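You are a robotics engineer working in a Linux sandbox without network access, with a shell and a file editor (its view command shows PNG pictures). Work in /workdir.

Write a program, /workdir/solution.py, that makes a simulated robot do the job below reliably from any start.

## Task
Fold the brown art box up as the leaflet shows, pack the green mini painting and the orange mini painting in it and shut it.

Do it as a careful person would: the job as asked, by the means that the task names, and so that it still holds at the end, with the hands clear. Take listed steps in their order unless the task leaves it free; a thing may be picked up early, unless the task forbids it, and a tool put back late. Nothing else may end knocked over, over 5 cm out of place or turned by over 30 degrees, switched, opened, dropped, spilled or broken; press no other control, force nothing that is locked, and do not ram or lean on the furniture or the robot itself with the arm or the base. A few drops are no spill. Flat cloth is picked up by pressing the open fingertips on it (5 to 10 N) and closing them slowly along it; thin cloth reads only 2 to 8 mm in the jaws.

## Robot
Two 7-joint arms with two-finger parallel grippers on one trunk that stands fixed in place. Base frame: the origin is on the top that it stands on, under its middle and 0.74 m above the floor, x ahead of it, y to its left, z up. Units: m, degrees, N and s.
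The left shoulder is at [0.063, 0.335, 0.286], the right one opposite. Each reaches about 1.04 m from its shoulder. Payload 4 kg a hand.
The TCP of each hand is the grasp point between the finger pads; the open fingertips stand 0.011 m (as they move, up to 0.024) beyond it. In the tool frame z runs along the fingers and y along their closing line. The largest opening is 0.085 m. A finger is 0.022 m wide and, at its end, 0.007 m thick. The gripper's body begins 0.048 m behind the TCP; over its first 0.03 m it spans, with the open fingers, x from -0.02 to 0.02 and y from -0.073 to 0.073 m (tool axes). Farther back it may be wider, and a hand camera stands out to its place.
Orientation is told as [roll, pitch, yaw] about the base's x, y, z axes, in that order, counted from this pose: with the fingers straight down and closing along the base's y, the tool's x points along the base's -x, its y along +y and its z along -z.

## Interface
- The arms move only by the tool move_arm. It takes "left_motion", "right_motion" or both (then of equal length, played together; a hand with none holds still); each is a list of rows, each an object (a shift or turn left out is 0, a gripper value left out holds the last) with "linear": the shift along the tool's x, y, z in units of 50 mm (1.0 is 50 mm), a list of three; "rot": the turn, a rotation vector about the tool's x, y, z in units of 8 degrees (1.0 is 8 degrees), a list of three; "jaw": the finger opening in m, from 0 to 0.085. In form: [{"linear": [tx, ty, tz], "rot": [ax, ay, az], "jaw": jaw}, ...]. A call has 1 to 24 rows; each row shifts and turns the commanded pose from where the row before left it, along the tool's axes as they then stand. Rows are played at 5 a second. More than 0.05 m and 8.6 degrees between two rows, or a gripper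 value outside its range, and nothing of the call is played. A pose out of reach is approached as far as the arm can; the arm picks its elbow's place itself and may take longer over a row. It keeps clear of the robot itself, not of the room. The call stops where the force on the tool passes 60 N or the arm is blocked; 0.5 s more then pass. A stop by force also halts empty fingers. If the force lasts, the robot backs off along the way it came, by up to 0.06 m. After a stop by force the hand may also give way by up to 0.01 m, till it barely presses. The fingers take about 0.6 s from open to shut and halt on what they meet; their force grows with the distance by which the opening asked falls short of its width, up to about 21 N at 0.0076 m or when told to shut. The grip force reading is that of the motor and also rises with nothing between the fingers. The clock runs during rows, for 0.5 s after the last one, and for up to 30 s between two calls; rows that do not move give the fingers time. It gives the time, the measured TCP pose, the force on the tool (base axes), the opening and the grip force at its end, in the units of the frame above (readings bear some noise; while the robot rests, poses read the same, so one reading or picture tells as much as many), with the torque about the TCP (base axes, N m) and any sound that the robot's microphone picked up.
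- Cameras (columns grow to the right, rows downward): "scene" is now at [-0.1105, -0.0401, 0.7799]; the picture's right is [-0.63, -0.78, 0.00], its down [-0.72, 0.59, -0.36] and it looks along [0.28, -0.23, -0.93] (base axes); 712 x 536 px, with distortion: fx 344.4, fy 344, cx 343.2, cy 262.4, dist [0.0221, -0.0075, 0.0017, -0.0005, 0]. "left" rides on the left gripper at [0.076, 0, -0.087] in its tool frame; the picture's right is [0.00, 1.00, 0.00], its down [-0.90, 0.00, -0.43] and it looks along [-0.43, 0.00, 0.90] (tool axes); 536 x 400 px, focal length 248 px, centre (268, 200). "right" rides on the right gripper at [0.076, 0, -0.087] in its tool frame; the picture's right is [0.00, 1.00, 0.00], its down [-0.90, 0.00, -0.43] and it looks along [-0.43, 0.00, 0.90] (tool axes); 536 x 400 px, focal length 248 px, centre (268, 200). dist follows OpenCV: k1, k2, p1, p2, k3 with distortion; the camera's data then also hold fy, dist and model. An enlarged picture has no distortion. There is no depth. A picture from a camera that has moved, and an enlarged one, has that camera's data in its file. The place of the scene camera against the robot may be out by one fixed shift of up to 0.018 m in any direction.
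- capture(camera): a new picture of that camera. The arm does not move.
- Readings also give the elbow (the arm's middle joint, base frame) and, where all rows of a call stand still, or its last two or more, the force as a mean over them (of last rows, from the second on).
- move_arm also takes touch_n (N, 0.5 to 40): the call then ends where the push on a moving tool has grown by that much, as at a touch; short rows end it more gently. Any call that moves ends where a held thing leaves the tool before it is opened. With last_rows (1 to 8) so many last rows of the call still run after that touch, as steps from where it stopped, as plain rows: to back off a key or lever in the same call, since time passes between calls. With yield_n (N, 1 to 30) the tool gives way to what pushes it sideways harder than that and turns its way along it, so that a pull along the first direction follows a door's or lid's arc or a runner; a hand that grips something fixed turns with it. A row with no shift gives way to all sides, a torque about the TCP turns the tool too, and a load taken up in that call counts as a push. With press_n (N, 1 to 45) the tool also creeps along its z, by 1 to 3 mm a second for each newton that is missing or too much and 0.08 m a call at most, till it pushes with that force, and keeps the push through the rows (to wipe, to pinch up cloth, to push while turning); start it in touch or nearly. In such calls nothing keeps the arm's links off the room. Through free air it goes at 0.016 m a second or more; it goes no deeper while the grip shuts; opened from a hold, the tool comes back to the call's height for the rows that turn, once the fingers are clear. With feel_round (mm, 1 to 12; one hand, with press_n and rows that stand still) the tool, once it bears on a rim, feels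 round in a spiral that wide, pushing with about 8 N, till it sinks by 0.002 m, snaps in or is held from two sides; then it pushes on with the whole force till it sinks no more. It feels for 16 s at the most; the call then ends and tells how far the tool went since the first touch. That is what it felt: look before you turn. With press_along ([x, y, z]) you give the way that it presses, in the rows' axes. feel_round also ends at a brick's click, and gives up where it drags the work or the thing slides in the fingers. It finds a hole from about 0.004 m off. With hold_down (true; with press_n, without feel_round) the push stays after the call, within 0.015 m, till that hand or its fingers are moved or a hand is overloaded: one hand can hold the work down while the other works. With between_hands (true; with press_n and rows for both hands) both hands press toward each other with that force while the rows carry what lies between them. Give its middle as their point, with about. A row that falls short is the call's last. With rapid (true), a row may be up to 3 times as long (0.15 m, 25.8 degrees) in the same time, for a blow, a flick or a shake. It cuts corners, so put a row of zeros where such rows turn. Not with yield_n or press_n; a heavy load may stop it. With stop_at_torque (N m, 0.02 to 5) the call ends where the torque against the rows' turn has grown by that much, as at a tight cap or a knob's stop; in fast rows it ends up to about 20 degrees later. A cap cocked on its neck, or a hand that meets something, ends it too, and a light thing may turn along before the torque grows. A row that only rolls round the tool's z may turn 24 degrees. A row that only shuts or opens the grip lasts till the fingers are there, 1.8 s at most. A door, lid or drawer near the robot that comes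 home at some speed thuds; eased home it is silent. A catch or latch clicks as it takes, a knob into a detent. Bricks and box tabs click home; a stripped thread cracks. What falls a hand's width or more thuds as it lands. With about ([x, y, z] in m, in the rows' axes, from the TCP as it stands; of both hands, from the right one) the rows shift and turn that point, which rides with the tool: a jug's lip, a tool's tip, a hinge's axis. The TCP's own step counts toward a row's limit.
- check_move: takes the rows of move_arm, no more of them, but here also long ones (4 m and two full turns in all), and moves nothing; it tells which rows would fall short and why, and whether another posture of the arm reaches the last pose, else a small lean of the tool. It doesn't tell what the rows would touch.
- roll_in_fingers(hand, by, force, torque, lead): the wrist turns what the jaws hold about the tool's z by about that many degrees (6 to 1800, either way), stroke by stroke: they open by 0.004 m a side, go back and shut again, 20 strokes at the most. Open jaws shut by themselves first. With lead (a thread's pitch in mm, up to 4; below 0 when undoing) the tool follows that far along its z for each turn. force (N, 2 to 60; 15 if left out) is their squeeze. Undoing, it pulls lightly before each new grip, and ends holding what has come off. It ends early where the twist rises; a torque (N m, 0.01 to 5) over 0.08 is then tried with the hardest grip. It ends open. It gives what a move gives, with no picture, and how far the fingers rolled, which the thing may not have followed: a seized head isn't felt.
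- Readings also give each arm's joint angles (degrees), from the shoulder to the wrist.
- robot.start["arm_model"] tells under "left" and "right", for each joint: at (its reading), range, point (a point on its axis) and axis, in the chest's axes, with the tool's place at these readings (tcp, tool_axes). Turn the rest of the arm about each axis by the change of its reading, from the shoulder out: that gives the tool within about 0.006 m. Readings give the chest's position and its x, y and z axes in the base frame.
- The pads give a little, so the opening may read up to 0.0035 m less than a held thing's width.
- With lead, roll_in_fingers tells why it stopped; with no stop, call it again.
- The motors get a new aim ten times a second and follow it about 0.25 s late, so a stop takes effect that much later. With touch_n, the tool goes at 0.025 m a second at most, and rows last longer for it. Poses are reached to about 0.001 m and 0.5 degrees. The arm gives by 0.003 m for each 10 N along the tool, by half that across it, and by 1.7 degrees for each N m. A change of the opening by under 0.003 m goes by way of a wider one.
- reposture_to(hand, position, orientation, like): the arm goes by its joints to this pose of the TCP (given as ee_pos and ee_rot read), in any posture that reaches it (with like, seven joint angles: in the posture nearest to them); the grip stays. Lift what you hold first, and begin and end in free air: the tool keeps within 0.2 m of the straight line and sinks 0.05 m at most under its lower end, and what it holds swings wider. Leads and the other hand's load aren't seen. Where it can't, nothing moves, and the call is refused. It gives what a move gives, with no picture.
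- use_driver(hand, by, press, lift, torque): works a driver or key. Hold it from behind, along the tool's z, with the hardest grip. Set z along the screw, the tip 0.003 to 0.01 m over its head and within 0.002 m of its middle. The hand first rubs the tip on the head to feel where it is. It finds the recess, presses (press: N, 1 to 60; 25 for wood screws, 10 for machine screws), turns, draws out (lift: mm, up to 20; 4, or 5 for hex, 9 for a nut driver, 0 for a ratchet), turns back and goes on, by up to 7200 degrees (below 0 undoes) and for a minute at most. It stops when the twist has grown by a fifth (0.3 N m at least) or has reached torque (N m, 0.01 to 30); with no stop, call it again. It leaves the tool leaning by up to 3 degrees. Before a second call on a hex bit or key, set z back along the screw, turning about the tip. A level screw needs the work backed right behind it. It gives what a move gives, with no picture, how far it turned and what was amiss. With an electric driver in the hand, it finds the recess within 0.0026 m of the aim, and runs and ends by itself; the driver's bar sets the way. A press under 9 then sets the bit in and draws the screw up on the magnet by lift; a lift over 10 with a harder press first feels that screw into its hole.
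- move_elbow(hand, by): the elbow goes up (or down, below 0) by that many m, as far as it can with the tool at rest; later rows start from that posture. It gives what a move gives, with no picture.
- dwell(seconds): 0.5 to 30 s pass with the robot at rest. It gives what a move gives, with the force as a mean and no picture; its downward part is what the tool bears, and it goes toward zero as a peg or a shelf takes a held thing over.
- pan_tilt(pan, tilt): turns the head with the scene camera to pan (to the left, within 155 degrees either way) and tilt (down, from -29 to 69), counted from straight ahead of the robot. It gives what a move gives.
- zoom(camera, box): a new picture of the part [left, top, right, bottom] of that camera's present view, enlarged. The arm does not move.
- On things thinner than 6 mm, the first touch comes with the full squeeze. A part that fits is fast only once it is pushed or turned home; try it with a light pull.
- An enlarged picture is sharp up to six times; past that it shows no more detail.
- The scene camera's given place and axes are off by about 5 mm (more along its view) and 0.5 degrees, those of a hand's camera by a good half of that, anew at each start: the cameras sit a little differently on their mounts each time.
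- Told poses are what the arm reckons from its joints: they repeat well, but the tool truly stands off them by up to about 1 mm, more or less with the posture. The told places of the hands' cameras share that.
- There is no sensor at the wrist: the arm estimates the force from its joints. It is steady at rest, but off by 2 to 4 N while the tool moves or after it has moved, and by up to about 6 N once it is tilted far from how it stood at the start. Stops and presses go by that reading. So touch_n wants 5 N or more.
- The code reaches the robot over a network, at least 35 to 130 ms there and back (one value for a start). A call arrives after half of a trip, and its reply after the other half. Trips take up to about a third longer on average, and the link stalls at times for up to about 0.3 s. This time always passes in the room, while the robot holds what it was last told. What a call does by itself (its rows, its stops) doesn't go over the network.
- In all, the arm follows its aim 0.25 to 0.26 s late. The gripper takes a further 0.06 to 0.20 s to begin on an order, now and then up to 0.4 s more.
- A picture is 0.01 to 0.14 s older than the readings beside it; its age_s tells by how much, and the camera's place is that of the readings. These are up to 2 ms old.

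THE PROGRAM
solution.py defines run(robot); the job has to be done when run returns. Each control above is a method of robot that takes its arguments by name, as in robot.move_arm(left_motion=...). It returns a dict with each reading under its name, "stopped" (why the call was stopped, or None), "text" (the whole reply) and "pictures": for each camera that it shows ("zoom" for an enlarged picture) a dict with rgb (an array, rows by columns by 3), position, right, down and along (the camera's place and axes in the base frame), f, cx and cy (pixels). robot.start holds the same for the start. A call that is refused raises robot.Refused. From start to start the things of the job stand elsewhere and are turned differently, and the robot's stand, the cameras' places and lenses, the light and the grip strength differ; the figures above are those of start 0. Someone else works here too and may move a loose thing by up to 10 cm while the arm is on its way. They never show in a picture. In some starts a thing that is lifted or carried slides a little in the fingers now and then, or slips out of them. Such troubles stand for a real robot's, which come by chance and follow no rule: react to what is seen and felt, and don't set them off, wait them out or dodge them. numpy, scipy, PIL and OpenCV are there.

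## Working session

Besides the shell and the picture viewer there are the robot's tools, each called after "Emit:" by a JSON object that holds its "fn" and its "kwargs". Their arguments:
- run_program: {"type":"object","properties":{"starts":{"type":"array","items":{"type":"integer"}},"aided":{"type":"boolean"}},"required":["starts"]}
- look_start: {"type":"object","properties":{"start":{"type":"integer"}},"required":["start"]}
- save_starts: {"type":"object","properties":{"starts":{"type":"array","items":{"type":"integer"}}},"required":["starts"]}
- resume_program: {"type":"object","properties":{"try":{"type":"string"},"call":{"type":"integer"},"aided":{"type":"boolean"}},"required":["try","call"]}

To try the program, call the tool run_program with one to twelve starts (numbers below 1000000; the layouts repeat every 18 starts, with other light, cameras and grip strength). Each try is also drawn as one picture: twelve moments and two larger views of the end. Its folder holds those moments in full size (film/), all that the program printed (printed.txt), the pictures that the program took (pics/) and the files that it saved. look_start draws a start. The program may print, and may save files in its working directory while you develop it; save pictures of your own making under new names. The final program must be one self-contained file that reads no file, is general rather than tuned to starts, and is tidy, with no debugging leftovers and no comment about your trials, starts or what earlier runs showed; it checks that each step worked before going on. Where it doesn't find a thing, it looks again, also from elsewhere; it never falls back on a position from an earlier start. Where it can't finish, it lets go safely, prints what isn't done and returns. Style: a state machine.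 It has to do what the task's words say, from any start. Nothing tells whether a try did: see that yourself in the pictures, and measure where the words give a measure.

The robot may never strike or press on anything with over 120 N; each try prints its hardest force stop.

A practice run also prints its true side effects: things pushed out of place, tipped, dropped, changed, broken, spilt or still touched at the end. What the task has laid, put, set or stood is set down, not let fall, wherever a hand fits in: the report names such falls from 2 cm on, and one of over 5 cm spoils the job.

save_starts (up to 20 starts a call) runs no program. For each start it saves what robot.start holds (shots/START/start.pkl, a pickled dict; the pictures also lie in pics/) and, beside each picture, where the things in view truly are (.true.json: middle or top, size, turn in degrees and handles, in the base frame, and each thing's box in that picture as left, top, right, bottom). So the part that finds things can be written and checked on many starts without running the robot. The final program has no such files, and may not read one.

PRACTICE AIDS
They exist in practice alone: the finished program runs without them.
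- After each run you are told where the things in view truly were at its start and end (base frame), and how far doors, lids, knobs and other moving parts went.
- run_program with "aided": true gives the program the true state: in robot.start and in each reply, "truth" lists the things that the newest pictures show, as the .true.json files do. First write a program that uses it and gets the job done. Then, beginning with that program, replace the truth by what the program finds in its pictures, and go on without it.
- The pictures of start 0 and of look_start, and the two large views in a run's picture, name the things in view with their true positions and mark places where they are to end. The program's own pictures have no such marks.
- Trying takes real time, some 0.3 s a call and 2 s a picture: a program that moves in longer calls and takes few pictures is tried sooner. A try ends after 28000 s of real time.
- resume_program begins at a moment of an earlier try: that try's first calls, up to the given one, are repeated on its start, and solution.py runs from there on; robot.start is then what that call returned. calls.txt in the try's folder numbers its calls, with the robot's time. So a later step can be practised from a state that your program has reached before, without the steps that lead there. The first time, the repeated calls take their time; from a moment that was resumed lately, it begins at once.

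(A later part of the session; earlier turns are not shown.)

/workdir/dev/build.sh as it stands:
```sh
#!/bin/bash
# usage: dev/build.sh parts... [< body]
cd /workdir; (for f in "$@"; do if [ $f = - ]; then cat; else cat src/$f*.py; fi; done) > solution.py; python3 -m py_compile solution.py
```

```bash
cd /workdir; cat runs/059_start39/log.txt | cut -c1-260 | sed 's/fw=89 iw=95//; s/g(.*//'
```

```text
shut call 359 t 713
   saw 320.2,-109.1,-0.0 | true bw=52  rbe=89 rlw=89 rs=89 l=48 lf=45 lbe=88 llw=92 ls=89 wt=84 box 320,-111,0 t0 
     @ 368 shut_lid:986 l [-216.5   -0.5  110.2] F[-0.1 -0.7  1.9] w0.0 r [86.8  0.  67.4] F[-1.5  1.4 -0.4] w0.0 bw=52  rbe=89 rlw=89 rs=89 l=48 lf=45 lbe=88 llw=92 ls=89 wt=84 box 320,-111,0 t0 
     @ 370 shut_lid:988 l [-216.4   -0.5  110.7] F[0.3 0.1 2.5] w0.0 r [87.9  0.2 59.5] F[-0.8  0.3  7.8] w0.0 bw=52  rbe=89 rlw=89 rs=89 l=48 lf=45 lbe=88 llw=92 ls=89 wt=84 box 320,-111,0 t0 
     @ 372 shut_lid:995 l [-64.9   0.3  84.2] F[-1.6 -0.6  1.6] w0.0 r [88.   0.2 59.4] F[-0.6  0.8  7.7] w0.0 bw=81  rbe=89 rlw=89 rs=89 l=62 lf=47 lbe=89 llw=92 ls=89 wt=84 box 320,-111,0 t0 
     @ 374 shut_lid:998 l [-65.1   0.2  84.2] F[-1.4 -0.8  0.9] w0.0 r [113.1   0.1 131.6] F[-2.1  2.4  0.4] w0.0 bw=81  rbe=89 rlw=89 rs=89 l=63 lf=47 lbe=89 llw=92 ls=89 wt=84 box 320,-111,0 t0 
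     @ 376 shut_lid:999 l [-61.2  -0.2  81.1] F[-0.7  0.2  3.8] w0.0 r [112.9   0.1 131.1] F[-2.   1.9  0.5] w0.0 bw=83  rbe=89 rlw=89 rs=89 l=69 lf=47 lbe=89 llw=91 ls=89 wt=84 box 320,-111,0 t0 
     @ 378 shut_lid:1000 l [-61.6  -0.3  80.6] F[-0.4 -0.7  3.2] w0.0 r [ 74.2   0.1 112.5] F[-1.3  0.4  0. ] w0.0 bw=83  rbe=89 rlw=89 rs=89 l=70 lf=53 lbe=89 llw=91 ls=89 wt=84 box 320,-111,0 t0 
     @ 380 shut_lid:1001 l [-62.5   0.1  80.1] F[-3.4  0.   2.9] w0.0 r [ 61.5   0.1 101.3] F[2.6 0.8 1.6] w0.0 bw=84  rbe=89 rlw=89 rs=89 l=70 lf=98 lbe=89 llw=91 ls=89 wt=84 box 319,-111,0 t0 
     @ 382 shut_lid:1003 l [-59.8   0.2  76.2] F[-3.9  0.2  7.6] w0.0 r [69.6  0.7 71.1] F[-1.   0.9  0.3] w0.0 bw=86  rbe=89 rlw=89 rs=89 l=80 lf=91 lbe=89 llw=90 ls=89 wt=84 box 315,-111,0 t0 
     @ 384 shut_lid:1005 l [-59.5   0.1  76.1] F[-3.9 -0.2  7.5] w0.0 r [ 97.8  -0.4 101.3] F[-0.9 -0.6 -0.3] w0.0 bw=86  rbe=89 rlw=89 rs=89 l=80 lf=91 lbe=89 llw=90 ls=89 wt=84 box 315,-111,0 t0 
     @ 386 shut_lid:1006 l [-57.4  -0.1  71.3] F[-0.1 -0.2  5.3] w0.0 r [ 98.   -0.1 101.3] F[-1.2 -0.4 -0.5] w0.0 bw=87  rbe=89 rlw=88 rs=89 l=90 lf=89 lbe=89 llw=90 ls=89 wt=84 box 315,-111,0 t0 
     @ 388 shut_lid:1011 l [-57.4  -0.2  71.2] F[ 0.1 -0.5  5.6] w0.0 r [62.6  0.4 76.1] F[-0.6  1.1 -0.2] w0.0 bw=87  rbe=89 rlw=88 rs=89 l=90 lf=89 lbe=89 llw=90 ls=89 wt=84 box 315,-111,0 t0 
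     @ 390 shut_lid:1012 l [-57.3  -0.2  70.3] F[ 1.  -1.2  4.1] w0.0 r [63.8  0.5 69.9] F[-2.6  0.1 11.3] w0.0 bw=87  rbe=89 rlw=88 rs=89 l=92 lf=87 lbe=89 llw=90 ls=89 wt=84 box 315,-111,0 t0 
     @ 392 wait:159 l [-57.2  -0.2  70.3] F[ 1.  -1.4  3.9] w0.0 r [63.9  0.6 69.9] F[-2.4  0.2 11.6] w0.0 bw=87  rbe=89 rlw=88 rs=89 l=92 lf=87 lbe=89 llw=90 ls=89 wt=84 box 315,-111,0 t0 
     @ 394 shut_lid:1014 l [-59.1   0.1 102.2] F[ 0.5 -1.3  0.5] w0.0 r [ 63.2   0.  101.4] F[-1.1  1.6 -0.7] w0.0 bw=87  rbe=89 rlw=88 rs=89 l=92 lf=87 lbe=89 llw=90 ls=89 wt=84 box 315,-111,0 t0 
check_shut call 394 t 763
   saw 315.6,-109.8,0.0 lid=87 | true bw=87  rlw=88 rs=89 l=92 lf=87 llw=90 ls=89 wt=84
end t 783
```

```bash
cd /workdir && cp -r src src_bak_059 && dev/build.sh a_ b_ c_ d_ e_ f_ ; wc -l solution.py; grep -n -i "truth\|DEV ONLY\|open(" solution.py; awk 'length>120' solution.py | wc -l; python3 -m pyflakes solution.py 2>&1 | head
```

```text
1541 solution.py
0
python3.13: No module named pyflakes
```

Emit:
{"fn": "run_program", "kwargs": {"starts": [100,101,102,103,104,105,106,107,108,109,110,111]}}

```text
start 100: the program ran to its end; ended at 718 s after 353 calls; force stops 0; side effects: none; picture: runs/060_start100/film.png
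truly, at the start (base frame, m): brown art box middle [0.206, -0.118, 0.002], turned 89.0 degrees; green mini painting middle [0.229, -0.307, 0.008], turned 177.0 degrees; brown art box inside top [0.204, -0.118, 0.003], turned 89.0 degrees; orange mini painting middle [0.141, 0.145, 0.008], turned 171.0 degrees; brown art box inner wall middle [0.344, -0.121, 0.002], turned to 0.0 degrees (shut 90.0, open 0.0); brown art box wall top middle [0.319, -0.12, 0.002], turned to -0.0 degrees (shut 90.0, open 0.0); brown art box right front ear middle [0.298, -0.022, 0.002], turned to -0.0 degrees (shut 90.0, open 0.0); brown art box front wall middle [0.294, -0.12, 0.002], turned to -0.0 degrees (shut 90.0, open 0.0); brown art box right side middle [0.208, -0.02, 0.002], turned to 0.0 degrees (shut 90.0, open 0.0); brown art box left front ear middle [0.295, -0.218, 0.002], turned to -0.0 degrees (shut 90.0, open 0.0); brown art box left side middle [0.204, -0.216, 0.002], turned to 0.0 degrees (shut 90.0, open 0.0); brown art box right back ear middle [0.12, -0.019, 0.002], turned to 0.0 degrees (shut 90.0, open 0.0); brown art box back wall middle [0.118, -0.116, 0.002], turned to -0.0 degrees (shut 90.0, open 0.0); brown art box left back ear middle [0.117, -0.214, 0.002], turned to 0.0 degrees (shut 90.0, open 0.0)
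truly, at the end (base frame, m): brown art box middle [0.313, -0.113, 0.002], turned 90.0 degrees; green mini painting middle [0.31, -0.156, 0.011], turned -89.0 degrees; brown art box inside top [0.312, -0.113, 0.003], turned 90.0 degrees; yellow t-shirt middle [0.244, 0.363, 0.022], its own corners (two of the hem, then the upper outer ends) [[0.294, 0.386, 0.003], [0.24, 0.357, 0.002], [0.212, 0.425, 0.001], [0.288, 0.248, 0.002]], the middle of its top edge [0.199, 0.328, 0.002], 22% lying open
truly, parts that move: brown art box inner wall turns from 90 (shut) to 0 (open) degrees: 0 at the start, 0 to 111.2 on the way, 96.1 at the end; brown art box wall top turns from 90 (shut) to 0 (open) degrees: -0 at the start, -0 to 98.4 on the way, 82.9 at the end; brown art box right front ear turns from 90 (shut) to 0 (open) degrees: -0 at the start, -30.5 to 152.9 on the way, 89.5 at the end; brown art box front wall turns from 90 (shut) to 0 (open) degrees: -0 at the start, -0 to 90.7 on the way, 89.3 at the end; brown art box right side turns from 90 (shut) to 0 (open) degrees: 0 at the start, 0 to 147.2 on the way, 89 at the end; brown art box left front ear turns from 90 (shut) to 0 (open) degrees: -0 at the start, -43.2 to 152.6 on the way, 89.5 at the end; brown art box left side turns from 90 (shut) to 0 (open) degrees: 0 at the start, 0 to 150.3 on the way, 89 at the end; brown art box right back ear turns from 90 (shut) to 0 (open) degrees: 0 at the start, -30.5 to 152.6 on the way, 89.5 at the end
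The box is folded, packed and shut.

start 101: the program ran to its end; ended at 792 s after 391 calls; force stops 0; side effects: none; picture: runs/060_start101/film.png
truly, at the start (base frame, m): brown art box middle [0.245, -0.114, 0.002], turned 50.0 degrees; green mini painting middle [0.158, -0.295, 0.008], turned 11.0 degrees; brown art box inside top [0.243, -0.113, 0.003], turned 50.0 degrees; orange mini painting middle [0.271, 0.168, 0.008], turned 101.0 degrees; brown art box right side middle [0.308, -0.039, 0.002], turned to 0.0 degrees (shut 90.0, open 0.0); brown art box right front ear middle [0.377, -0.097, 0.002], turned to -0.0 degrees (shut 90.0, open 0.0); brown art box right back ear middle [0.24, 0.017, 0.002], turned to 0.0 degrees (shut 90.0, open 0.0); brown art box front wall middle [0.312, -0.171, 0.002], turned to -0.0 degrees (shut 90.0, open 0.0); brown art box wall top middle [0.331, -0.187, 0.002], turned to -0.0 degrees (shut 90.0, open 0.0); brown art box inner wall middle [0.35, -0.203, 0.002], turned to 0.0 degrees (shut 90.0, open 0.0); brown art box back wall middle [0.177, -0.058, 0.002], turned to -0.0 degrees (shut 90.0, open 0.0); brown art box right lid wing middle [0.168, 0.065, 0.002], turned to 0.0 degrees (shut 90.0, open 0.0); brown art box lid middle [0.113, -0.004, 0.002], turned to -0.0 degrees (shut 90.0, open 0.0); brown art box left side middle [0.182, -0.19, 0.002], turned to 0.0 degrees (shut 90.0, open 0.0); brown art box left front ear middle [0.251, -0.247, 0.002], turned to -0.0 degrees (shut 90.0, open 0.0); brown art box left back ear middle [0.115, -0.133, 0.002], turned to 0.0 degrees (shut 90.0, open 0.0)
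truly, at the end (base frame, m): brown art box middle [0.313, -0.117, 0.002], turned 90.0 degrees; brown art box inside top [0.311, -0.117, 0.003], turned 90.0 degrees; orange mini painting middle [0.309, -0.088, 0.011], turned 89.0 degrees; yellow t-shirt middle [0.244, 0.363, 0.022], its own corners (two of the hem, then the upper outer ends) [[0.294, 0.386, 0.003], [0.24, 0.357, 0.002], [0.212, 0.425, 0.001], [0.288, 0.248, 0.002]], the middle of its top edge [0.199, 0.328, 0.002], 22% lying open; brown art box left side middle [0.313, -0.194, 0.023], turned to 89.4 degrees (shut 90.0, open 0.0)
truly, parts that move: brown art box right side turns from 90 (shut) to 0 (open) degrees: 0 at the start, 0 to 152 on the way, 89 at the end; brown art box right front ear turns from 90 (shut) to 0 (open) degrees: -0 at the start, -49.8 to 154.2 on the way, 89.5 at the end; brown art box right back ear turns from 90 (shut) to 0 (open) degrees: 0 at the start, -49.8 to 156.9 on the way, 89.4 at the end; brown art box front wall turns from 90 (shut) to 0 (open) degrees: -0 at the start, -0 to 90.7 on the way, 89.3 at the end; brown art box wall top turns from 90 (shut) to 0 (open) degrees: -0 at the start, -0 to 98.8 on the way, 86.4 at the end; brown art box inner wall turns from 90 (shut) to 0 (open) degrees: 0 at the start, 0 to 110.8 on the way, 92.7 at the end; brown art box back wall turns from 90 (shut) to 0 (open) degrees: -0 at the start, -0.2 to 90.6 on the way, 88.8 at the end; brown art box right lid wing turns from 90 (shut) to 0 (open) degrees: 0 at the start, 0 to 159.2 on the way, 92.9 at the end
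The box is folded, packed and shut.

start 102: the program ran to its end; ended at 701 s after 353 calls; force stops 0; side effects: none; picture: runs/060_start102/film.png
truly, at the start (base frame, m): brown art box middle [0.232, -0.108, 0.002], turned 78.0 degrees; green mini painting middle [0.254, -0.315, 0.008], turned -62.0 degrees; brown art box inside top [0.231, -0.108, 0.003], turned 78.0 degrees; orange mini painting middle [0.108, 0.14, 0.008], turned -86.0 degrees; brown art box left front ear middle [0.301, -0.222, 0.002], turned to -0.0 degrees (shut 90.0, open 0.0); brown art box right front ear middle [0.34, -0.03, 0.002], turned to -0.0 degrees (shut 90.0, open 0.0); brown art box inner wall middle [0.367, -0.136, 0.002], turned to 0.0 degrees (shut 90.0, open 0.0); brown art box wall top middle [0.343, -0.131, 0.002], turned to -0.0 degrees (shut 90.0, open 0.0); brown art box front wall middle [0.319, -0.126, 0.002], turned to -0.0 degrees (shut 90.0, open 0.0); brown art box left side middle [0.213, -0.205, 0.002], turned to 0.0 degrees (shut 90.0, open 0.0); brown art box right side middle [0.252, -0.012, 0.002], turned to 0.0 degrees (shut 90.0, open 0.0)
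truly, at the end (base frame, m): brown art box middle [0.316, -0.115, 0.002], turned 91.0 degrees; brown art box inside top [0.314, -0.115, 0.003], turned 91.0 degrees; orange mini painting middle [0.311, -0.086, 0.011], turned -90.0 degrees; yellow t-shirt middle [0.244, 0.363, 0.022], its own corners (two of the hem, then the upper outer ends) [[0.294, 0.386, 0.003], [0.24, 0.357, 0.002], [0.212, 0.425, 0.001], [0.288, 0.248, 0.002]], the middle of its top edge [0.199, 0.328, 0.002], 22% lying open
truly, parts that move: brown art box left front ear turns from 90 (shut) to 0 (open) degrees: -0 at the start, -45.2 to 153.5 on the way, 89.5 at the end; brown art box right front ear turns from 90 (shut) to 0 (open) degrees: -0 at the start, -55.1 to 152.9 on the way, 89.5 at the end; brown art box inner wall turns from 90 (shut) to 0 (open) degrees: 0 at the start, 0 to 109.8 on the way, 93.3 at the end; brown art box wall top turns from 90 (shut) to 0 (open) degrees: -0 at the start, -0 to 99 on the way, 85.8 at the end; brown art box front wall turns from 90 (shut) to 0 (open) degrees: -0 at the start, -0 to 90.7 on the way, 89.3 at the end; brown art box left side turns from 90 (shut) to 0 (open) degrees: 0 at the start, 0 to 150.8 on the way, 89.1 at the end; brown art box right side turns from 90 (shut) to 0 (open) degrees: 0 at the start, 0 to 153.5 on the way, 89.5 at the end; brown art box back wall turns from 90 (shut) to 0 (open) degrees: -0 at the start, -0.2 to 90.6 on the way, 88.6 at the end
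The box is folded, packed and shut.

start 103: the program ran to its end; ended at 1016 s after 487 calls; force stops 0; side effects: none; picture: runs/060_start103/film.png
truly, at the start (base frame, m): brown art box middle [0.2, -0.142, 0.002], turned 72.0 degrees; green mini painting middle [0.177, -0.335, 0.008], turned -49.0 degrees; brown art box inside top [0.198, -0.141, 0.003], turned 72.0 degrees; orange mini painting middle [0.204, 0.068, 0.008], turned -51.0 degrees; brown art box right front ear middle [0.316, -0.077, 0.002], turned to -0.0 degrees (shut 90.0, open 0.0); brown art box inner wall middle [0.33, -0.185, 0.002], turned to 0.0 degrees (shut 90.0, open 0.0); brown art box wall top middle [0.307, -0.177, 0.002], turned to -0.0 degrees (shut 90.0, open 0.0); brown art box front wall middle [0.284, -0.17, 0.002], turned to -0.0 degrees (shut 90.0, open 0.0); brown art box right side middle [0.231, -0.049, 0.002], turned to 0.0 degrees (shut 90.0, open 0.0)
truly, at the end (base frame, m): brown art box middle [0.317, -0.119, 0.002], turned 90.0 degrees; green mini painting middle [0.312, -0.165, 0.011], turned -90.0 degrees; brown art box inside top [0.315, -0.119, 0.003], turned 90.0 degrees; orange mini painting middle [0.313, -0.093, 0.011], turned -90.0 degrees; yellow t-shirt middle [0.244, 0.363, 0.022], its own corners (two of the hem, then the upper outer ends) [[0.294, 0.386, 0.003], [0.24, 0.357, 0.002], [0.212, 0.425, 0.001], [0.288, 0.248, 0.002]], the middle of its top edge [0.199, 0.328, 0.002], 22% lying open; brown art box left side middle [0.317, -0.196, 0.023], turned to 88.9 degrees (shut 90.0, open 0.0); brown art box left lid wing middle [0.313, -0.192, 0.03], turned to 87.2 degrees (shut 90.0, open 0.0)
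truly, parts that move: brown art box right front ear turns from 90 (shut) to 0 (open) degrees: -0 at the start, -44.3 to 156.3 on the way, 89.5 at the end; brown art box inner wall turns from 90 (shut) to 0 (open) degrees: 0 at the start, 0 to 109.4 on the way, 97.1 at the end; brown art box wall top turns from 90 (shut) to 0 (open) degrees: -0 at the start, -0 to 98.6 on the way, 81.8 at the end; brown art box front wall turns from 90 (shut) to 0 (open) degrees: -0 at the start, -0 to 90.7 on the way, 89.4 at the end; brown art box right side turns from 90 (shut) to 0 (open) degrees: 0 at the start, 0 to 150.5 on the way, 88.9 at the end; brown art box left front ear turns from 90 (shut) to 0 (open) degrees: -0 at the start, -43.3 to 151 on the way, 89.5 at the end; brown art box left side turns from 90 (shut) to 0 (open) degrees: 0 at the start, 0 to 150.2 on the way, 88.9 at the end; brown art box back wall turns from 90 (shut) to 0 (open) degrees: -0 at the start, -0.2 to 90.6 on the way, 86.9 at the end
Trouble in pack: a move stopped: stopped in row 9 (left hand): the held thing left the tool; the commanded pose is now the measured one
Trouble in pack: the orange painting is not between the fingers
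Trouble in shut: the lid did not go down
Trouble in shut: the lid did not go down
The box is folded, packed and shut.

start 104: the program ran to its end; ended at 849 s after 407 calls; force stops 0; side effects: none; picture: runs/060_start104/film.png
truly, at the start (base frame, m): brown art box middle [0.289, -0.408, 0.002], turned 76.0 degrees; green mini painting middle [0.168, -0.586, 0.008], turned 142.0 degrees; brown art box inside top [0.287, -0.407, 0.003], turned 76.0 degrees; orange mini painting middle [0.298, -0.143, 0.008], turned 76.0 degrees; yellow t-shirt middle [0.294, 0.113, 0.022], its own corners (two of the hem, then the upper outer ends) [[0.344, 0.136, 0.003], [0.29, 0.107, 0.002], [0.262, 0.175, 0.001], [0.338, -0.002, 0.002]], the middle of its top edge [0.249, 0.078, 0.002], 22% lying open; brown art box right side middle [0.312, -0.313, 0.002], turned to 0.0 degrees (shut 90.0, open 0.0); brown art box right back ear middle [0.227, -0.292, 0.002], turned to 0.0 degrees (shut 90.0, open 0.0); brown art box right front ear middle [0.4, -0.335, 0.002], turned to -0.0 degrees (shut 90.0, open 0.0); brown art box left back ear middle [0.18, -0.481, 0.002], turned to 0.0 degrees (shut 90.0, open 0.0)
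truly, at the end (base frame, m): brown art box middle [0.363, -0.114, 0.002], turned 90.0 degrees; brown art box inside top [0.362, -0.114, 0.003], turned 90.0 degrees; yellow t-shirt middle [0.294, 0.113, 0.022], its own corners (two of the hem, then the upper outer ends) [[0.344, 0.136, 0.003], [0.29, 0.107, 0.002], [0.262, 0.175, 0.001], [0.338, -0.002, 0.002]], the middle of its top edge [0.249, 0.078, 0.002], 22% lying open; brown art box left side middle [0.363, -0.19, 0.023], turned to 89.1 degrees (shut 90.0, open 0.0); brown art box left lid wing middle [0.359, -0.186, 0.028], turned to 89.8 degrees (shut 90.0, open 0.0)
truly, parts that move: brown art box right side turns from 90 (shut) to 0 (open) degrees: 0 at the start, 0 to 149.4 on the way, 89.1 at the end; brown art box right back ear turns from 90 (shut) to 0 (open) degrees: 0 at the start, -39.6 to 156.4 on the way, 89.3 at the end; brown art box right front ear turns from 90 (shut) to 0 (open) degrees: -0 at the start, -39.7 to 154.2 on the way, 89.5 at the end; brown art box left back ear turns from 90 (shut) to 0 (open) degrees: 0 at the start, -40.7 to 159 on the way, 91.5 at the end; brown art box left front ear turns from 90 (shut) to 0 (open) degrees: -0 at the start, -40.8 to 153 on the way, 89.5 at the end; brown art box inner wall turns from 90 (shut) to 0 (open) degrees: 0 at the start, 0 to 110.4 on the way, 96.7 at the end; brown art box wall top turns from 90 (shut) to 0 (open) degrees: -0 at the start, -0 to 98.6 on the way, 82.3 at the end; brown art box front wall turns from 90 (shut) to 0 (open) degrees: -0 at the start, -0 to 90.7 on the way, 89.4 at the end
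The box is folded, packed and shut.

start 105: the program ran to its end; ended at 936 s after 459 calls; force stops 0; side effects: none; picture: runs/060_start105/film.png
truly, at the start (base frame, m): brown art box middle [0.262, -0.5, 0.002], turned 73.0 degrees; green mini painting middle [0.131, -0.662, 0.008], turned -2.0 degrees; brown art box inside top [0.261, -0.5, 0.003], turned 73.0 degrees; orange mini painting middle [0.203, -0.21, 0.008], turned -63.0 degrees; yellow t-shirt middle [0.294, 0.013, 0.022], its own corners (two of the hem, then the upper outer ends) [[0.344, 0.036, 0.003], [0.29, 0.007, 0.002], [0.262, 0.075, 0.001], [0.338, -0.102, 0.002]], the middle of its top edge [0.249, -0.022, 0.002], 22% lying open; brown art box left back ear middle [0.15, -0.568, 0.002], turned to 0.0 degrees (shut 90.0, open 0.0); brown art box left side middle [0.233, -0.594, 0.002], turned to 0.0 degrees (shut 90.0, open 0.0); brown art box left lid wing middle [0.07, -0.533, 0.002], turned to 0.0 degrees (shut 90.0, open 0.0); brown art box left front ear middle [0.319, -0.621, 0.002], turned to -0.0 degrees (shut 90.0, open 0.0); box leaflet middle [-0.128, -0.475, 0.133], turned 90.0 degrees; brown art box back wall middle [0.178, -0.474, 0.002], turned to -0.0 degrees (shut 90.0, open 0.0)
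truly, at the end (base frame, m): brown art box inside top [0.361, -0.215, 0.003], turned 90.0 degrees; brown art box left side middle [0.362, -0.292, 0.023], turned to 89.0 degrees (shut 90.0, open 0.0); brown art box left lid wing middle [0.358, -0.287, 0.029], turned to 90.1 degrees (shut 90.0, open 0.0); brown art box wall top middle [0.426, -0.215, 0.045], turned to 82.3 degrees (shut 90.0, open 0.0); brown art box lid middle [0.355, -0.215, 0.045], turned to 92.5 degrees (shut 90.0, open 0.0); brown art box lid flap middle [0.418, -0.215, 0.028], turned to 87.0 degrees (shut 90.0, open 0.0); brown art box inner wall middle [0.422, -0.215, 0.024], turned to 96.7 degrees (shut 90.0, open 0.0); brown art box front wall middle [0.429, -0.215, 0.023], turned to 89.4 degrees (shut 90.0, open 0.0); brown art box back wall middle [0.295, -0.215, 0.023], turned to 87.4 degrees (shut 90.0, open 0.0)
truly, parts that move: brown art box left back ear turns from 90 (shut) to 0 (open) degrees: 0 at the start, -32.4 to 161.5 on the way, 92.9 at the end; brown art box left side turns from 90 (shut) to 0 (open) degrees: 0 at the start, 0 to 147.7 on the way, 89 at the end; brown art box left lid wing turns from 90 (shut) to 0 (open) degrees: 0 at the start, 0 to 154.7 on the way, 90.1 at the end; brown art box left front ear turns from 90 (shut) to 0 (open) degrees: -0 at the start, -32.5 to 153.9 on the way, 89.5 at the end; brown art box back wall turns from 90 (shut) to 0 (open) degrees: -0 at the start, -0.3 to 90.7 on the way, 87.4 at the end; brown art box inner wall turns from 90 (shut) to 0 (open) degrees: 0 at the start, 0 to 112.6 on the way, 96.7 at the end; brown art box wall top turns from 90 (shut) to 0 (open) degrees: -0 at the start, -0 to 98.1 on the way, 82.3 at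 the end; brown art box front wall turns from 90 (shut) to 0 (open) degrees: -0 at the start, -0 to 90.9 on the way, 89.4 at the end
Trouble in pack: the green painting is not between the fingers
The box is folded, packed and shut.

start 106: the program ran to its end; ended at 806 s after 402 calls; force stops 0; side effects: none; picture: runs/060_start106/film.png
truly, at the start (base frame, m): brown art box middle [0.216, -0.128, 0.002], turned 89.0 degrees; green mini painting middle [0.173, -0.334, 0.008], turned -14.0 degrees; brown art box inside top [0.214, -0.128, 0.003], turned 89.0 degrees; orange mini painting middle [0.243, 0.104, 0.008], turned 21.0 degrees; brown art box inner wall middle [0.354, -0.132, 0.002], turned to 0.0 degrees (shut 90.0, open 0.0); brown art box right front ear middle [0.309, -0.032, 0.002], turned to -0.0 degrees (shut 90.0, open 0.0); brown art box wall top middle [0.329, -0.131, 0.002], turned to -0.0 degrees (shut 90.0, open 0.0); brown art box front wall middle [0.304, -0.13, 0.002], turned to -0.0 degrees (shut 90.0, open 0.0); brown art box left front ear middle [0.304, -0.228, 0.002], turned to -0.0 degrees (shut 90.0, open 0.0)
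truly, at the end (base frame, m): brown art box middle [0.313, -0.113, 0.002], turned 90.0 degrees; brown art box inside top [0.311, -0.113, 0.003], turned 90.0 degrees; orange mini painting middle [0.311, -0.082, 0.011], turned 90.0 degrees; yellow t-shirt middle [0.244, 0.363, 0.022], its own corners (two of the hem, then the upper outer ends) [[0.294, 0.386, 0.003], [0.24, 0.357, 0.002], [0.212, 0.425, 0.001], [0.288, 0.248, 0.002]], the middle of its top edge [0.199, 0.328, 0.002], 22% lying open
truly, parts that move: brown art box inner wall turns from 90 (shut) to 0 (open) degrees: 0 at the start, 0 to 109.5 on the way, 96.5 at the end; brown art box right front ear turns from 90 (shut) to 0 (open) degrees: -0 at the start, -37.9 to 152.1 on the way, 89.5 at the end; brown art box wall top turns from 90 (shut) to 0 (open) degrees: -0 at the start, -0 to 99 on the way, 82.5 at the end; brown art box front wall turns from 90 (shut) to 0 (open) degrees: -0 at the start, -0 to 90.8 on the way, 89.4 at the end; brown art box left front ear turns from 90 (shut) to 0 (open) degrees: -0 at the start, -34.3 to 153.7 on the way, 89.5 at the end; brown art box right side turns from 90 (shut) to 0 (open) degrees: 0 at the start, 0 to 149 on the way, 89 at the end; brown art box left side turns from 90 (shut) to 0 (open) degrees: 0 at the start, 0 to 148.1 on the way, 89 at the end; brown art box back wall turns from 90 (shut) to 0 (open) degrees: -0 at the start, -0.2 to 90.6 on the way, 89.6 at the end
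Trouble in pack: the green painting is not between the fingers
Trouble in pack: a move stopped: out of reach
The box is folded, packed and shut.

start 107: the program ran to its end; ended at 751 s after 363 calls; force stops 0; side effects: none; picture: runs/060_start107/film.png
truly, at the start (base frame, m): brown art box middle [0.194, -0.121, 0.002], turned 95.0 degrees; green mini painting middle [0.212, -0.325, 0.008], turned 111.0 degrees; brown art box inside top [0.193, -0.121, 0.003], turned 95.0 degrees; orange mini painting middle [0.302, 0.101, 0.008], turned 54.0 degrees; brown art box inner wall middle [0.331, -0.108, 0.002], turned to 0.0 degrees (shut 90.0, open 0.0); brown art box wall top middle [0.307, -0.11, 0.002], turned to -0.0 degrees (shut 90.0, open 0.0); brown art box right front ear middle [0.275, -0.015, 0.002], turned to -0.0 degrees (shut 90.0, open 0.0); brown art box front wall middle [0.282, -0.113, 0.002], turned to -0.0 degrees (shut 90.0, open 0.0); brown art box left front ear middle [0.293, -0.21, 0.002], turned to -0.0 degrees (shut 90.0, open 0.0)
truly, at the end (base frame, m): brown art box middle [0.314, -0.112, 0.002], turned 90.0 degrees; brown art box inside top [0.312, -0.112, 0.003], turned 90.0 degrees; orange mini painting middle [0.311, -0.081, 0.011], turned 90.0 degrees; yellow t-shirt middle [0.244, 0.363, 0.022], its own corners (two of the hem, then the upper outer ends) [[0.294, 0.386, 0.003], [0.24, 0.357, 0.002], [0.212, 0.425, 0.001], [0.288, 0.248, 0.002]], the middle of its top edge [0.199, 0.328, 0.002], 22% lying open
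truly, parts that move: brown art box inner wall turns from 90 (shut) to 0 (open) degrees: 0 at the start, 0 to 113.9 on the way, 94.9 at the end; brown art box wall top turns from 90 (shut) to 0 (open) degrees: -0 at the start, -0 to 98.8 on the way, 84.1 at the end; brown art box right front ear turns from 90 (shut) to 0 (open) degrees: -0 at the start, -38.4 to 155.1 on the way, 89.5 at the end; brown art box front wall turns from 90 (shut) to 0 (open) degrees: -0 at the start, -0 to 90.7 on the way, 89.3 at the end; brown art box left front ear turns from 90 (shut) to 0 (open) degrees: -0 at the start, -45.6 to 151.5 on the way, 89.5 at the end; brown art box right side turns from 90 (shut) to 0 (open) degrees: 0 at the start, -0.1 to 149.1 on the way, 89 at the end; brown art box left side turns from 90 (shut) to 0 (open) degrees: 0 at the start, 0 to 150.9 on the way, 89 at the end; brown art box back wall turns from 90 (shut) to 0 (open) degrees: -0 at the start, -0.2 to 90.6 on the way, 88.4 at the end
The box is folded, packed and shut.

start 108: the program ran to its end; ended at 871 s after 430 calls; force stops 0; side effects: none; picture: runs/060_start108/film.png
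truly, at the start (base frame, m): brown art box middle [0.232, -0.256, 0.002], turned 114.0 degrees; green mini painting middle [0.256, -0.433, 0.008], turned 68.0 degrees; brown art box inside top [0.23, -0.257, 0.003], turned 114.0 degrees; orange mini painting middle [0.205, -0.031, 0.008], turned 145.0 degrees; brown art box right front ear middle [0.275, -0.13, 0.002], turned to -0.0 degrees (shut 90.0, open 0.0); brown art box inner wall middle [0.358, -0.201, 0.002], turned to 0.0 degrees (shut 90.0, open 0.0); brown art box wall top middle [0.336, -0.21, 0.002], turned to -0.0 degrees (shut 90.0, open 0.0); brown art box front wall middle [0.313, -0.22, 0.002], turned to -0.0 degrees (shut 90.0, open 0.0); brown art box right side middle [0.192, -0.166, 0.002], turned to 0.0 degrees (shut 90.0, open 0.0); brown art box left front ear middle [0.354, -0.309, 0.002], turned to -0.0 degrees (shut 90.0, open 0.0); brown art box right back ear middle [0.112, -0.202, 0.002], turned to 0.0 degrees (shut 90.0, open 0.0); brown art box left side middle [0.272, -0.346, 0.002], turned to 0.0 degrees (shut 90.0, open 0.0); brown art box back wall middle [0.151, -0.292, 0.002], turned to -0.0 degrees (shut 90.0, open 0.0); yellow t-shirt middle [0.244, 0.263, 0.022], its own corners (two of the hem, then the upper outer ends) [[0.294, 0.286, 0.003], [0.24, 0.257, 0.002], [0.212, 0.325, 0.001], [0.288, 0.148, 0.002]], the middle of its top edge [0.199, 0.228, 0.002], 22% lying open; brown art box left back ear middle [0.191, -0.381, 0.002], turned to 0.0 degrees (shut 90.0, open 0.0); brown art box right lid wing middle [0.037, -0.246, 0.002], turned to 0.0 degrees (shut 90.0, open 0.0)
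truly, at the end (base frame, m): brown art box middle [0.312, -0.115, 0.002], turned 90.0 degrees; green mini painting middle [0.308, -0.159, 0.011], turned 91.0 degrees; brown art box inside top [0.31, -0.115, 0.003], turned 90.0 degrees; orange mini painting middle [0.309, -0.087, 0.011], turned 90.0 degrees; yellow t-shirt middle [0.244, 0.263, 0.022], its own corners (two of the hem, then the upper outer ends) [[0.294, 0.286, 0.003], [0.24, 0.257, 0.002], [0.212, 0.325, 0.001], [0.288, 0.148, 0.002]], the middle of its top edge [0.199, 0.228, 0.002], 22% lying open
truly, parts that move: brown art box right front ear turns from 90 (shut) to 0 (open) degrees: -0 at the start, -38.3 to 153.6 on the way, 89.5 at the end; brown art box inner wall turns from 90 (shut) to 0 (open) degrees: 0 at the start, 0 to 110.2 on the way, 96.3 at the end; brown art box wall top turns from 90 (shut) to 0 (open) degrees: -0 at the start, -0 to 98.8 on the way, 82.7 at the end; brown art box front wall turns from 90 (shut) to 0 (open) degrees: -0 at the start, -0 to 90.8 on the way, 89.4 at the end; brown art box right side turns from 90 (shut) to 0 (open) degrees: 0 at the start, -0.1 to 149.1 on the way, 89.1 at the end; brown art box left front ear turns from 90 (shut) to 0 (open) degrees: -0 at the start, -32.6 to 152.4 on the way, 89.5 at the end; brown art box right back ear turns from 90 (shut) to 0 (open) degrees: 0 at the start, -38.2 to 156 on the way, 89.9 at the end; brown art box left side turns from 90 (shut) to 0 (open) degrees: 0 at the start, 0 to 147.7 on the way, 89.1 at the end
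The box is folded, packed and shut.

start 109: the program ran to its end; ended at 808 s after 407 calls; force stops 0; side effects: none; picture: runs/060_start109/film.png
truly, at the start (base frame, m): brown art box middle [0.227, -0.098, 0.002], turned 101.0 degrees; green mini painting middle [0.326, -0.299, 0.008], turned -102.0 degrees; brown art box inside top [0.225, -0.098, 0.003], turned 101.0 degrees; orange mini painting middle [0.331, 0.083, 0.008], turned -117.0 degrees; brown art box left front ear middle [0.334, -0.177, 0.002], turned to -0.0 degrees (shut 90.0, open 0.0); brown art box inner wall middle [0.362, -0.071, 0.002], turned to 0.0 degrees (shut 90.0, open 0.0); brown art box left side middle [0.246, -0.194, 0.002], turned to 0.0 degrees (shut 90.0, open 0.0); brown art box wall top middle [0.338, -0.076, 0.002], turned to -0.0 degrees (shut 90.0, open 0.0); brown art box right front ear middle [0.296, 0.016, 0.002], turned to -0.0 degrees (shut 90.0, open 0.0); brown art box front wall middle [0.313, -0.081, 0.002], turned to -0.0 degrees (shut 90.0, open 0.0)
truly, at the end (base frame, m): brown art box middle [0.315, -0.113, 0.002], turned 90.0 degrees; brown art box inside top [0.313, -0.113, 0.003], turned 90.0 degrees; orange mini painting middle [0.311, -0.082, 0.011], turned -90.0 degrees; yellow t-shirt middle [0.244, 0.363, 0.022], its own corners (two of the hem, then the upper outer ends) [[0.294, 0.386, 0.003], [0.24, 0.357, 0.002], [0.212, 0.425, 0.001], [0.288, 0.248, 0.002]], the middle of its top edge [0.199, 0.328, 0.002], 22% lying open
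truly, parts that move: brown art box left front ear turns from 90 (shut) to 0 (open) degrees: -0 at the start, -39.7 to 154.5 on the way, 89.5 at the end; brown art box inner wall turns from 90 (shut) to 0 (open) degrees: 0 at the start, 0 to 110.4 on the way, 95.5 at the end; brown art box left side turns from 90 (shut) to 0 (open) degrees: 0 at the start, 0 to 149.4 on the way, 89.1 at the end; brown art box wall top turns from 90 (shut) to 0 (open) degrees: -0 at the start, -0 to 98 on the way, 83.5 at the end; brown art box right front ear turns from 90 (shut) to 0 (open) degrees: -0 at the start, -35.7 to 156.3 on the way, 89.5 at the end; brown art box front wall turns from 90 (shut) to 0 (open) degrees: -0 at the start, -0 to 91 on the way, 89.3 at the end; brown art box right side turns from 90 (shut) to 0 (open) degrees: 0 at the start, 0 to 148.4 on the way, 89.1 at the end; brown art box back wall turns from 90 (shut) to 0 (open) degrees: -0 at the start, -0.2 to 90.7 on the way, 87.5 at the end
Trouble in lock_front: the inner wall's edge caught on a finger
The box is folded, packed and shut.

start 110: the program ran to its end; ended at 782 s after 389 calls; force stops 0; side effects: none; picture: runs/060_start110/film.png
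truly, at the start (base frame, m): brown art box middle [0.233, -0.123, 0.002], turned 120.0 degrees; green mini painting middle [0.259, -0.344, 0.008], turned 53.0 degrees; brown art box inside top [0.231, -0.124, 0.003], turned 120.0 degrees; orange mini painting middle [0.178, 0.122, 0.008], turned 95.0 degrees; brown art box inner wall middle [0.351, -0.054, 0.002], turned to 0.0 degrees (shut 90.0, open 0.0); brown art box wall top middle [0.33, -0.066, 0.002], turned to -0.0 degrees (shut 90.0, open 0.0); brown art box left front ear middle [0.36, -0.162, 0.002], turned to -0.0 degrees (shut 90.0, open 0.0); brown art box front wall middle [0.309, -0.079, 0.002], turned to -0.0 degrees (shut 90.0, open 0.0); brown art box right front ear middle [0.261, 0.007, 0.002], turned to -0.0 degrees (shut 90.0, open 0.0); brown art box left side middle [0.282, -0.208, 0.002], turned to 0.0 degrees (shut 90.0, open 0.0)
truly, at the end (base frame, m): brown art box middle [0.313, -0.113, 0.002], turned 90.0 degrees; brown art box inside top [0.311, -0.113, 0.003], turned 90.0 degrees; orange mini painting middle [0.31, -0.082, 0.011], turned 90.0 degrees; yellow t-shirt middle [0.244, 0.363, 0.022], its own corners (two of the hem, then the upper outer ends) [[0.294, 0.386, 0.003], [0.24, 0.357, 0.002], [0.212, 0.425, 0.001], [0.288, 0.248, 0.002]], the middle of its top edge [0.199, 0.328, 0.002], 22% lying open
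truly, parts that move: brown art box inner wall turns from 90 (shut) to 0 (open) degrees: 0 at the start, 0 to 108.6 on the way, 96.3 at the end; brown art box wall top turns from 90 (shut) to 0 (open) degrees: -0 at the start, -0 to 98.7 on the way, 82.7 at the end; brown art box left front ear turns from 90 (shut) to 0 (open) degrees: -0 at the start, -38 to 153.7 on the way, 89.5 at the end; brown art box front wall turns from 90 (shut) to 0 (open) degrees: -0 at the start, -0 to 90.9 on the way, 89.4 at the end; brown art box right front ear turns from 90 (shut) to 0 (open) degrees: -0 at the start, -33.4 to 154.5 on the way, 89.5 at the end; brown art box left side turns from 90 (shut) to 0 (open) degrees: 0 at the start, 0 to 149 on the way, 89.1 at the end; brown art box right side turns from 90 (shut) to 0 (open) degrees: 0 at the start, 0 to 147.9 on the way, 89.1 at the end; brown art box back wall turns from 90 (shut) to 0 (open) degrees: -0 at the start, -0.2 to 90.6 on the way, 88.1 at the end
The box is folded, packed and shut.

start 111: the program ran to its end; ended at 785 s after 388 calls; force stops 0; side effects: none; picture: runs/060_start111/film.png
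truly, at the start (base frame, m): brown art box middle [0.228, -0.137, 0.002], turned 85.0 degrees; green mini painting middle [0.314, -0.329, 0.008], turned -119.0 degrees; brown art box inside top [0.227, -0.137, 0.003], turned 85.0 degrees; orange mini painting middle [0.178, 0.131, 0.008], turned -37.0 degrees; brown art box right front ear middle [0.327, -0.047, 0.002], turned to -0.0 degrees (shut 90.0, open 0.0); brown art box right side middle [0.237, -0.039, 0.002], turned to 0.0 degrees (shut 90.0, open 0.0); brown art box inner wall middle [0.365, -0.149, 0.002], turned to 0.0 degrees (shut 90.0, open 0.0); brown art box wall top middle [0.341, -0.147, 0.002], turned to -0.0 degrees (shut 90.0, open 0.0); brown art box front wall middle [0.316, -0.145, 0.002], turned to -0.0 degrees (shut 90.0, open 0.0); brown art box right back ear middle [0.15, -0.032, 0.002], turned to 0.0 degrees (shut 90.0, open 0.0); brown art box left front ear middle [0.309, -0.243, 0.002], turned to -0.0 degrees (shut 90.0, open 0.0); brown art box back wall middle [0.14, -0.129, 0.002], turned to -0.0 degrees (shut 90.0, open 0.0); brown art box left side middle [0.22, -0.235, 0.002], turned to 0.0 degrees (shut 90.0, open 0.0); brown art box right lid wing middle [0.063, -0.034, 0.002], turned to 0.0 degrees (shut 90.0, open 0.0); brown art box left back ear middle [0.132, -0.227, 0.002], turned to 0.0 degrees (shut 90.0, open 0.0); brown art box lid middle [0.058, -0.122, 0.002], turned to -0.0 degrees (shut 90.0, open 0.0)
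truly, at the end (base frame, m): brown art box middle [0.312, -0.115, 0.002], turned 90.0 degrees; green mini painting middle [0.308, -0.158, 0.011], turned -89.0 degrees; brown art box inside top [0.311, -0.115, 0.003], turned 90.0 degrees; orange mini painting middle [0.309, -0.085, 0.011], turned -90.0 degrees; yellow t-shirt middle [0.244, 0.363, 0.022], its own corners (two of the hem, then the upper outer ends) [[0.294, 0.386, 0.003], [0.24, 0.357, 0.002], [0.212, 0.425, 0.001], [0.288, 0.248, 0.002]], the middle of its top edge [0.199, 0.328, 0.002], 22% lying open
truly, parts that move: brown art box right front ear turns from 90 (shut) to 0 (open) degrees: -0 at the start, -42.5 to 155 on the way, 89.5 at the end; brown art box right side turns from 90 (shut) to 0 (open) degrees: 0 at the start, 0 to 150.1 on the way, 89.1 at the end; brown art box inner wall turns from 90 (shut) to 0 (open) degrees: 0 at the start, 0 to 110.8 on the way, 95 at the end; brown art box wall top turns from 90 (shut) to 0 (open) degrees: -0 at the start, -0 to 98.7 on the way, 84 at the end; brown art box front wall turns from 90 (shut) to 0 (open) degrees: -0 at the start, -0 to 90.8 on the way, 89.3 at the end; brown art box right back ear turns from 90 (shut) to 0 (open) degrees: 0 at the start, -42.4 to 155.1 on the way, 89.4 at the end; brown art box left front ear turns from 90 (shut) to 0 (open) degrees: -0 at the start, -40.1 to 156.2 on the way, 89.5 at the end; brown art box back wall turns from 90 (shut) to 0 (open) degrees: -0 at the start, -0.2 to 90.6 on the way, 88.1 at the end
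Trouble in pack: a finger met something at the orange painting
The box is folded, packed and shut.
```

```bash
cd /workdir; cp solution.py dev/solution_060.py; cat > dev/ends.py <<'E'
import sys, glob
from PIL import Image, ImageDraw
runs = sorted(glob.glob(f'/workdir/runs/{sys.argv[1]}_*'))
W, H = 400, 300
sheet = Image.new('RGB', (4 * W, H * ((len(runs) + 3) // 4)))
for i, r in enumerate(runs):
    p = sorted(glob.glob(r + '/pics/*right.png'), key=lambda s: int(s.split('/')[-1].split('_')[0]))[-1]
    im = Image.open(p).convert('RGB').crop((130, 20, 410, 230)).resize((W, H), Image.LANCZOS)
    ImageDraw.Draw(im).text((4, 4), r.split('/')[-1], fill='red')
    sheet.paste(im, (i % 4 * W, i // 4 * H))
sheet.save('/tmp/ends.png')
E
python3 dev/ends.py 060; ls runs/060_start103; ls runs/060_start103/film; tail -110 runs/060_start103/calls.txt | cut -c1-200
```

```text
calls.txt
film
film.png
pics
printed.txt
solution.py
00_0s.png
01_28s.png
02_67s.png
03_110s.png
04_162s.png
05_232s.png
06_333s.png
07_461s.png
08_642s.png
09_752s.png
10_888s.png
11_1016s.png
378 776.7 s move_arm
379 777.5 s move_arm
380 777.6 s check_move
381 780.6 s move_arm
382 780.6 s capture
383 784.6 s move_arm
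384 786.6 s move_arm
385 789.9 s move_arm
386 791.5 s move_arm
387 791.5 s capture
388 797.4 s move_arm
389 799.0 s move_arm
390 799.0 s check_move
391 802.2 s move_arm
392 803.0 s move_arm
393 803.1 s capture
394 805.3 s move_arm
395 806.7 s move_arm
396 808.4 s move_arm
397 811.6 s move_arm
398 813.5 s move_arm
399 816.3 s move_arm
400 817.5 s move_arm
401 818.7 s move_arm
402 819.7 s move_arm
403 821.8 s move_arm
404 824.0 s move_arm
405 827.2 s move_arm
406 827.3 s capture
407 830.0 s move_arm
408 830.1 s capture
409 835.4 s move_arm
410 839.1 s reposture_to
411 842.3 s move_arm
412 843.0 s move_arm
413 846.0 s move_arm
414 847.2 s move_arm
415 848.6 s move_arm
416 851.6 s move_arm
417 854.0 s move_arm
418 856.6 s move_arm
419 857.6 s move_arm
420 859.0 s move_arm
421 861.4 s move_arm
422 865.4 s move_arm
423 867.0 s move_arm
424 869.3 s move_arm
425 870.1 s move_arm
426 873.1 s move_arm
427 874.5 s move_arm
428 876.3 s move_arm
429 877.7 s move_arm
430 879.5 s move_arm
431 882.7 s move_arm
432 887.9 s move_arm
433 888.7 s move_arm
434 892.1 s move_arm
435 892.2 s capture
436 897.5 s move_arm
437 898.7 s reposture_to
438 901.7 s move_arm
439 902.5 s move_arm
440 905.5 s move_arm
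441 906.6 s move_arm
442 908.0 s move_arm
443 911.8 s move_arm
444 914.4 s move_arm
445 915.4 s move_arm
446 917.0 s move_arm
447 919.4 s move_arm
448 923.4 s move_arm
449 925.2 s move_arm
450 926.9 s move_arm
451 927.7 s move_arm
452 930.3 s move_arm
453 931.7 s move_arm
454 933.5 s move_arm
455 934.9 s move_arm
456 936.7 s move_arm
457 940.0 s move_arm
458 940.8 s move_arm
459 946.0 s move_arm
460 949.6 s move_arm
461 950.4 s move_arm
462 950.5 s capture
463 955.8 s move_arm
464 958.2 s reposture_to
465 961.9 s move_arm
466 964.9 s move_arm
467 966.1 s move_arm
468 967.5 s move_arm
469 972.0 s move_arm
470 974.6 s move_arm
471 975.6 s move_arm
472 977.2 s move_arm
473 979.6 s move_arm
474 983.6 s move_arm
475 985.4 s move_arm
476 987.2 s move_arm
477 989.0 s move_arm
478 990.7 s move_arm
479 995.3 s dwell
480 996.9 s move_arm
481 999.2 s move_arm
482 1001.8 s move_arm
483 1005.3 s dwell
484 1008.5 s move_arm
485 1008.6 s capture
486 1015.0 s move_arm
487 1015.8 s move_arm
```

View /tmp/ends.png

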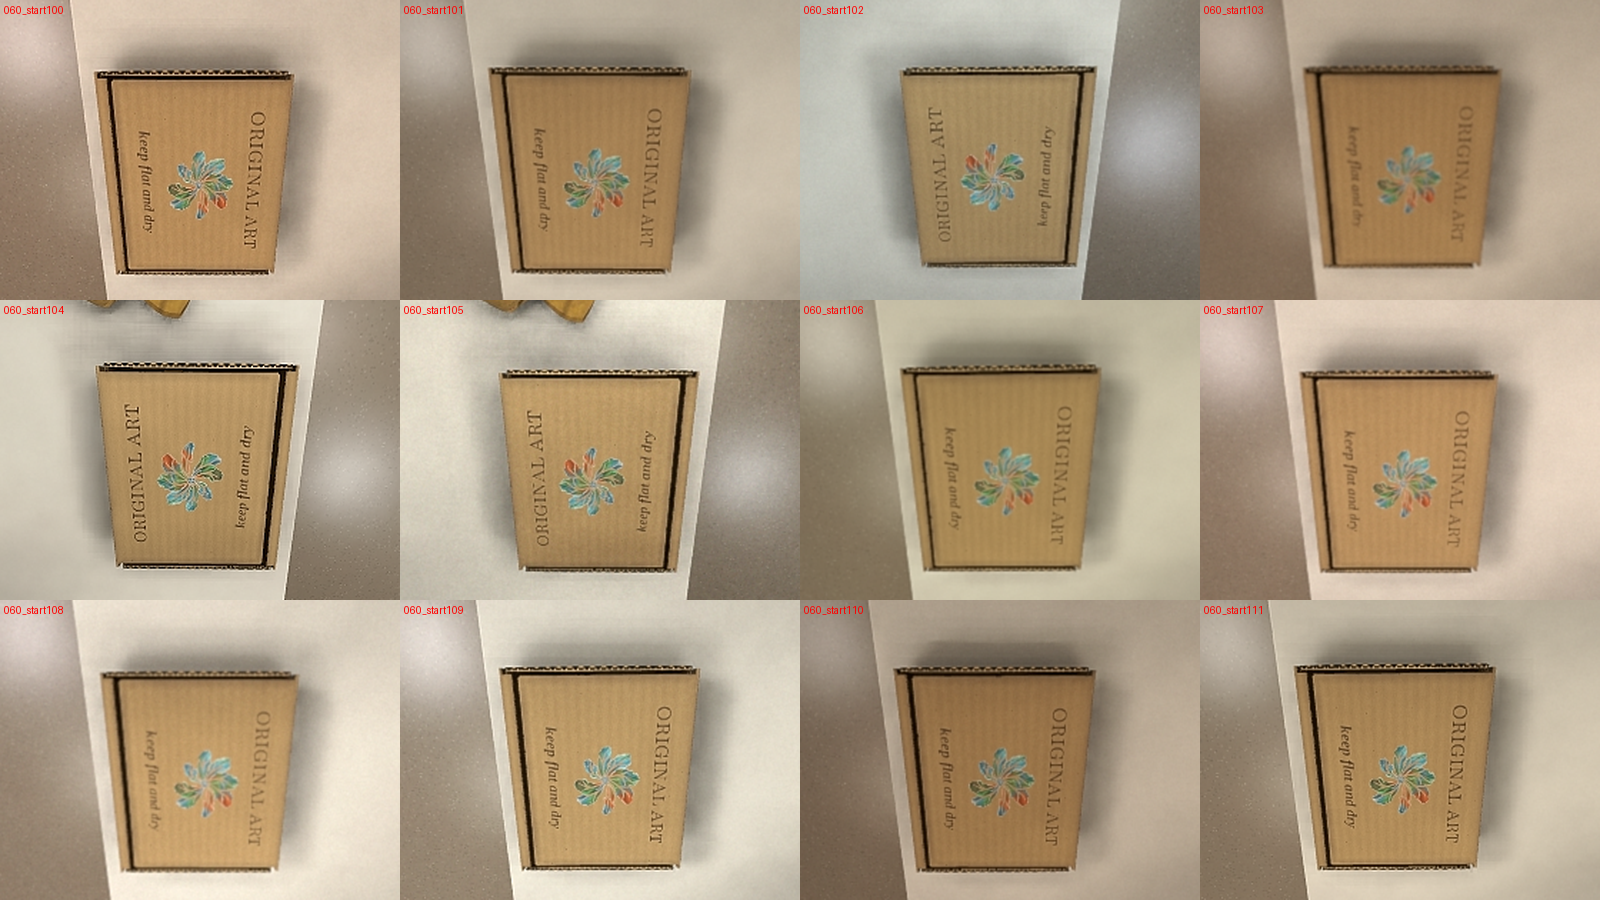

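```bash
cd /workdir && sed -i 's/\[-1\]$/[int(sys.argv[2]) if len(sys.argv) > 2 else -1]/' dev/ends.py && python3 dev/ends.py 060 -2 && ls runs/060_start103/pics | grep png | tail -12; python3 -c "
from PIL import Image
import glob
ps=sorted(glob.glob('runs/060_start103/pics/*right.png'))[-4:]
c=Image.new('RGB',(1608,1200))
for i,p in enumerate(ps): c.paste(Image.open(p).crop((134,20,402,320)).resize((536,600),Image.LANCZOS),(i%3*536,i//3*600))
c.paste(Image.open('runs/060_start103/film/10_888s.png').resize((1072,600)),(536,600))
c.save('/tmp/cmp.png')"
```

```text
404_left.png
408_right.png
412_left.png
425_right.png
430_left.png
435_right.png
442_left.png
455_right.png
457_right.png
486_right.png
514_right.png
538_right.png
```

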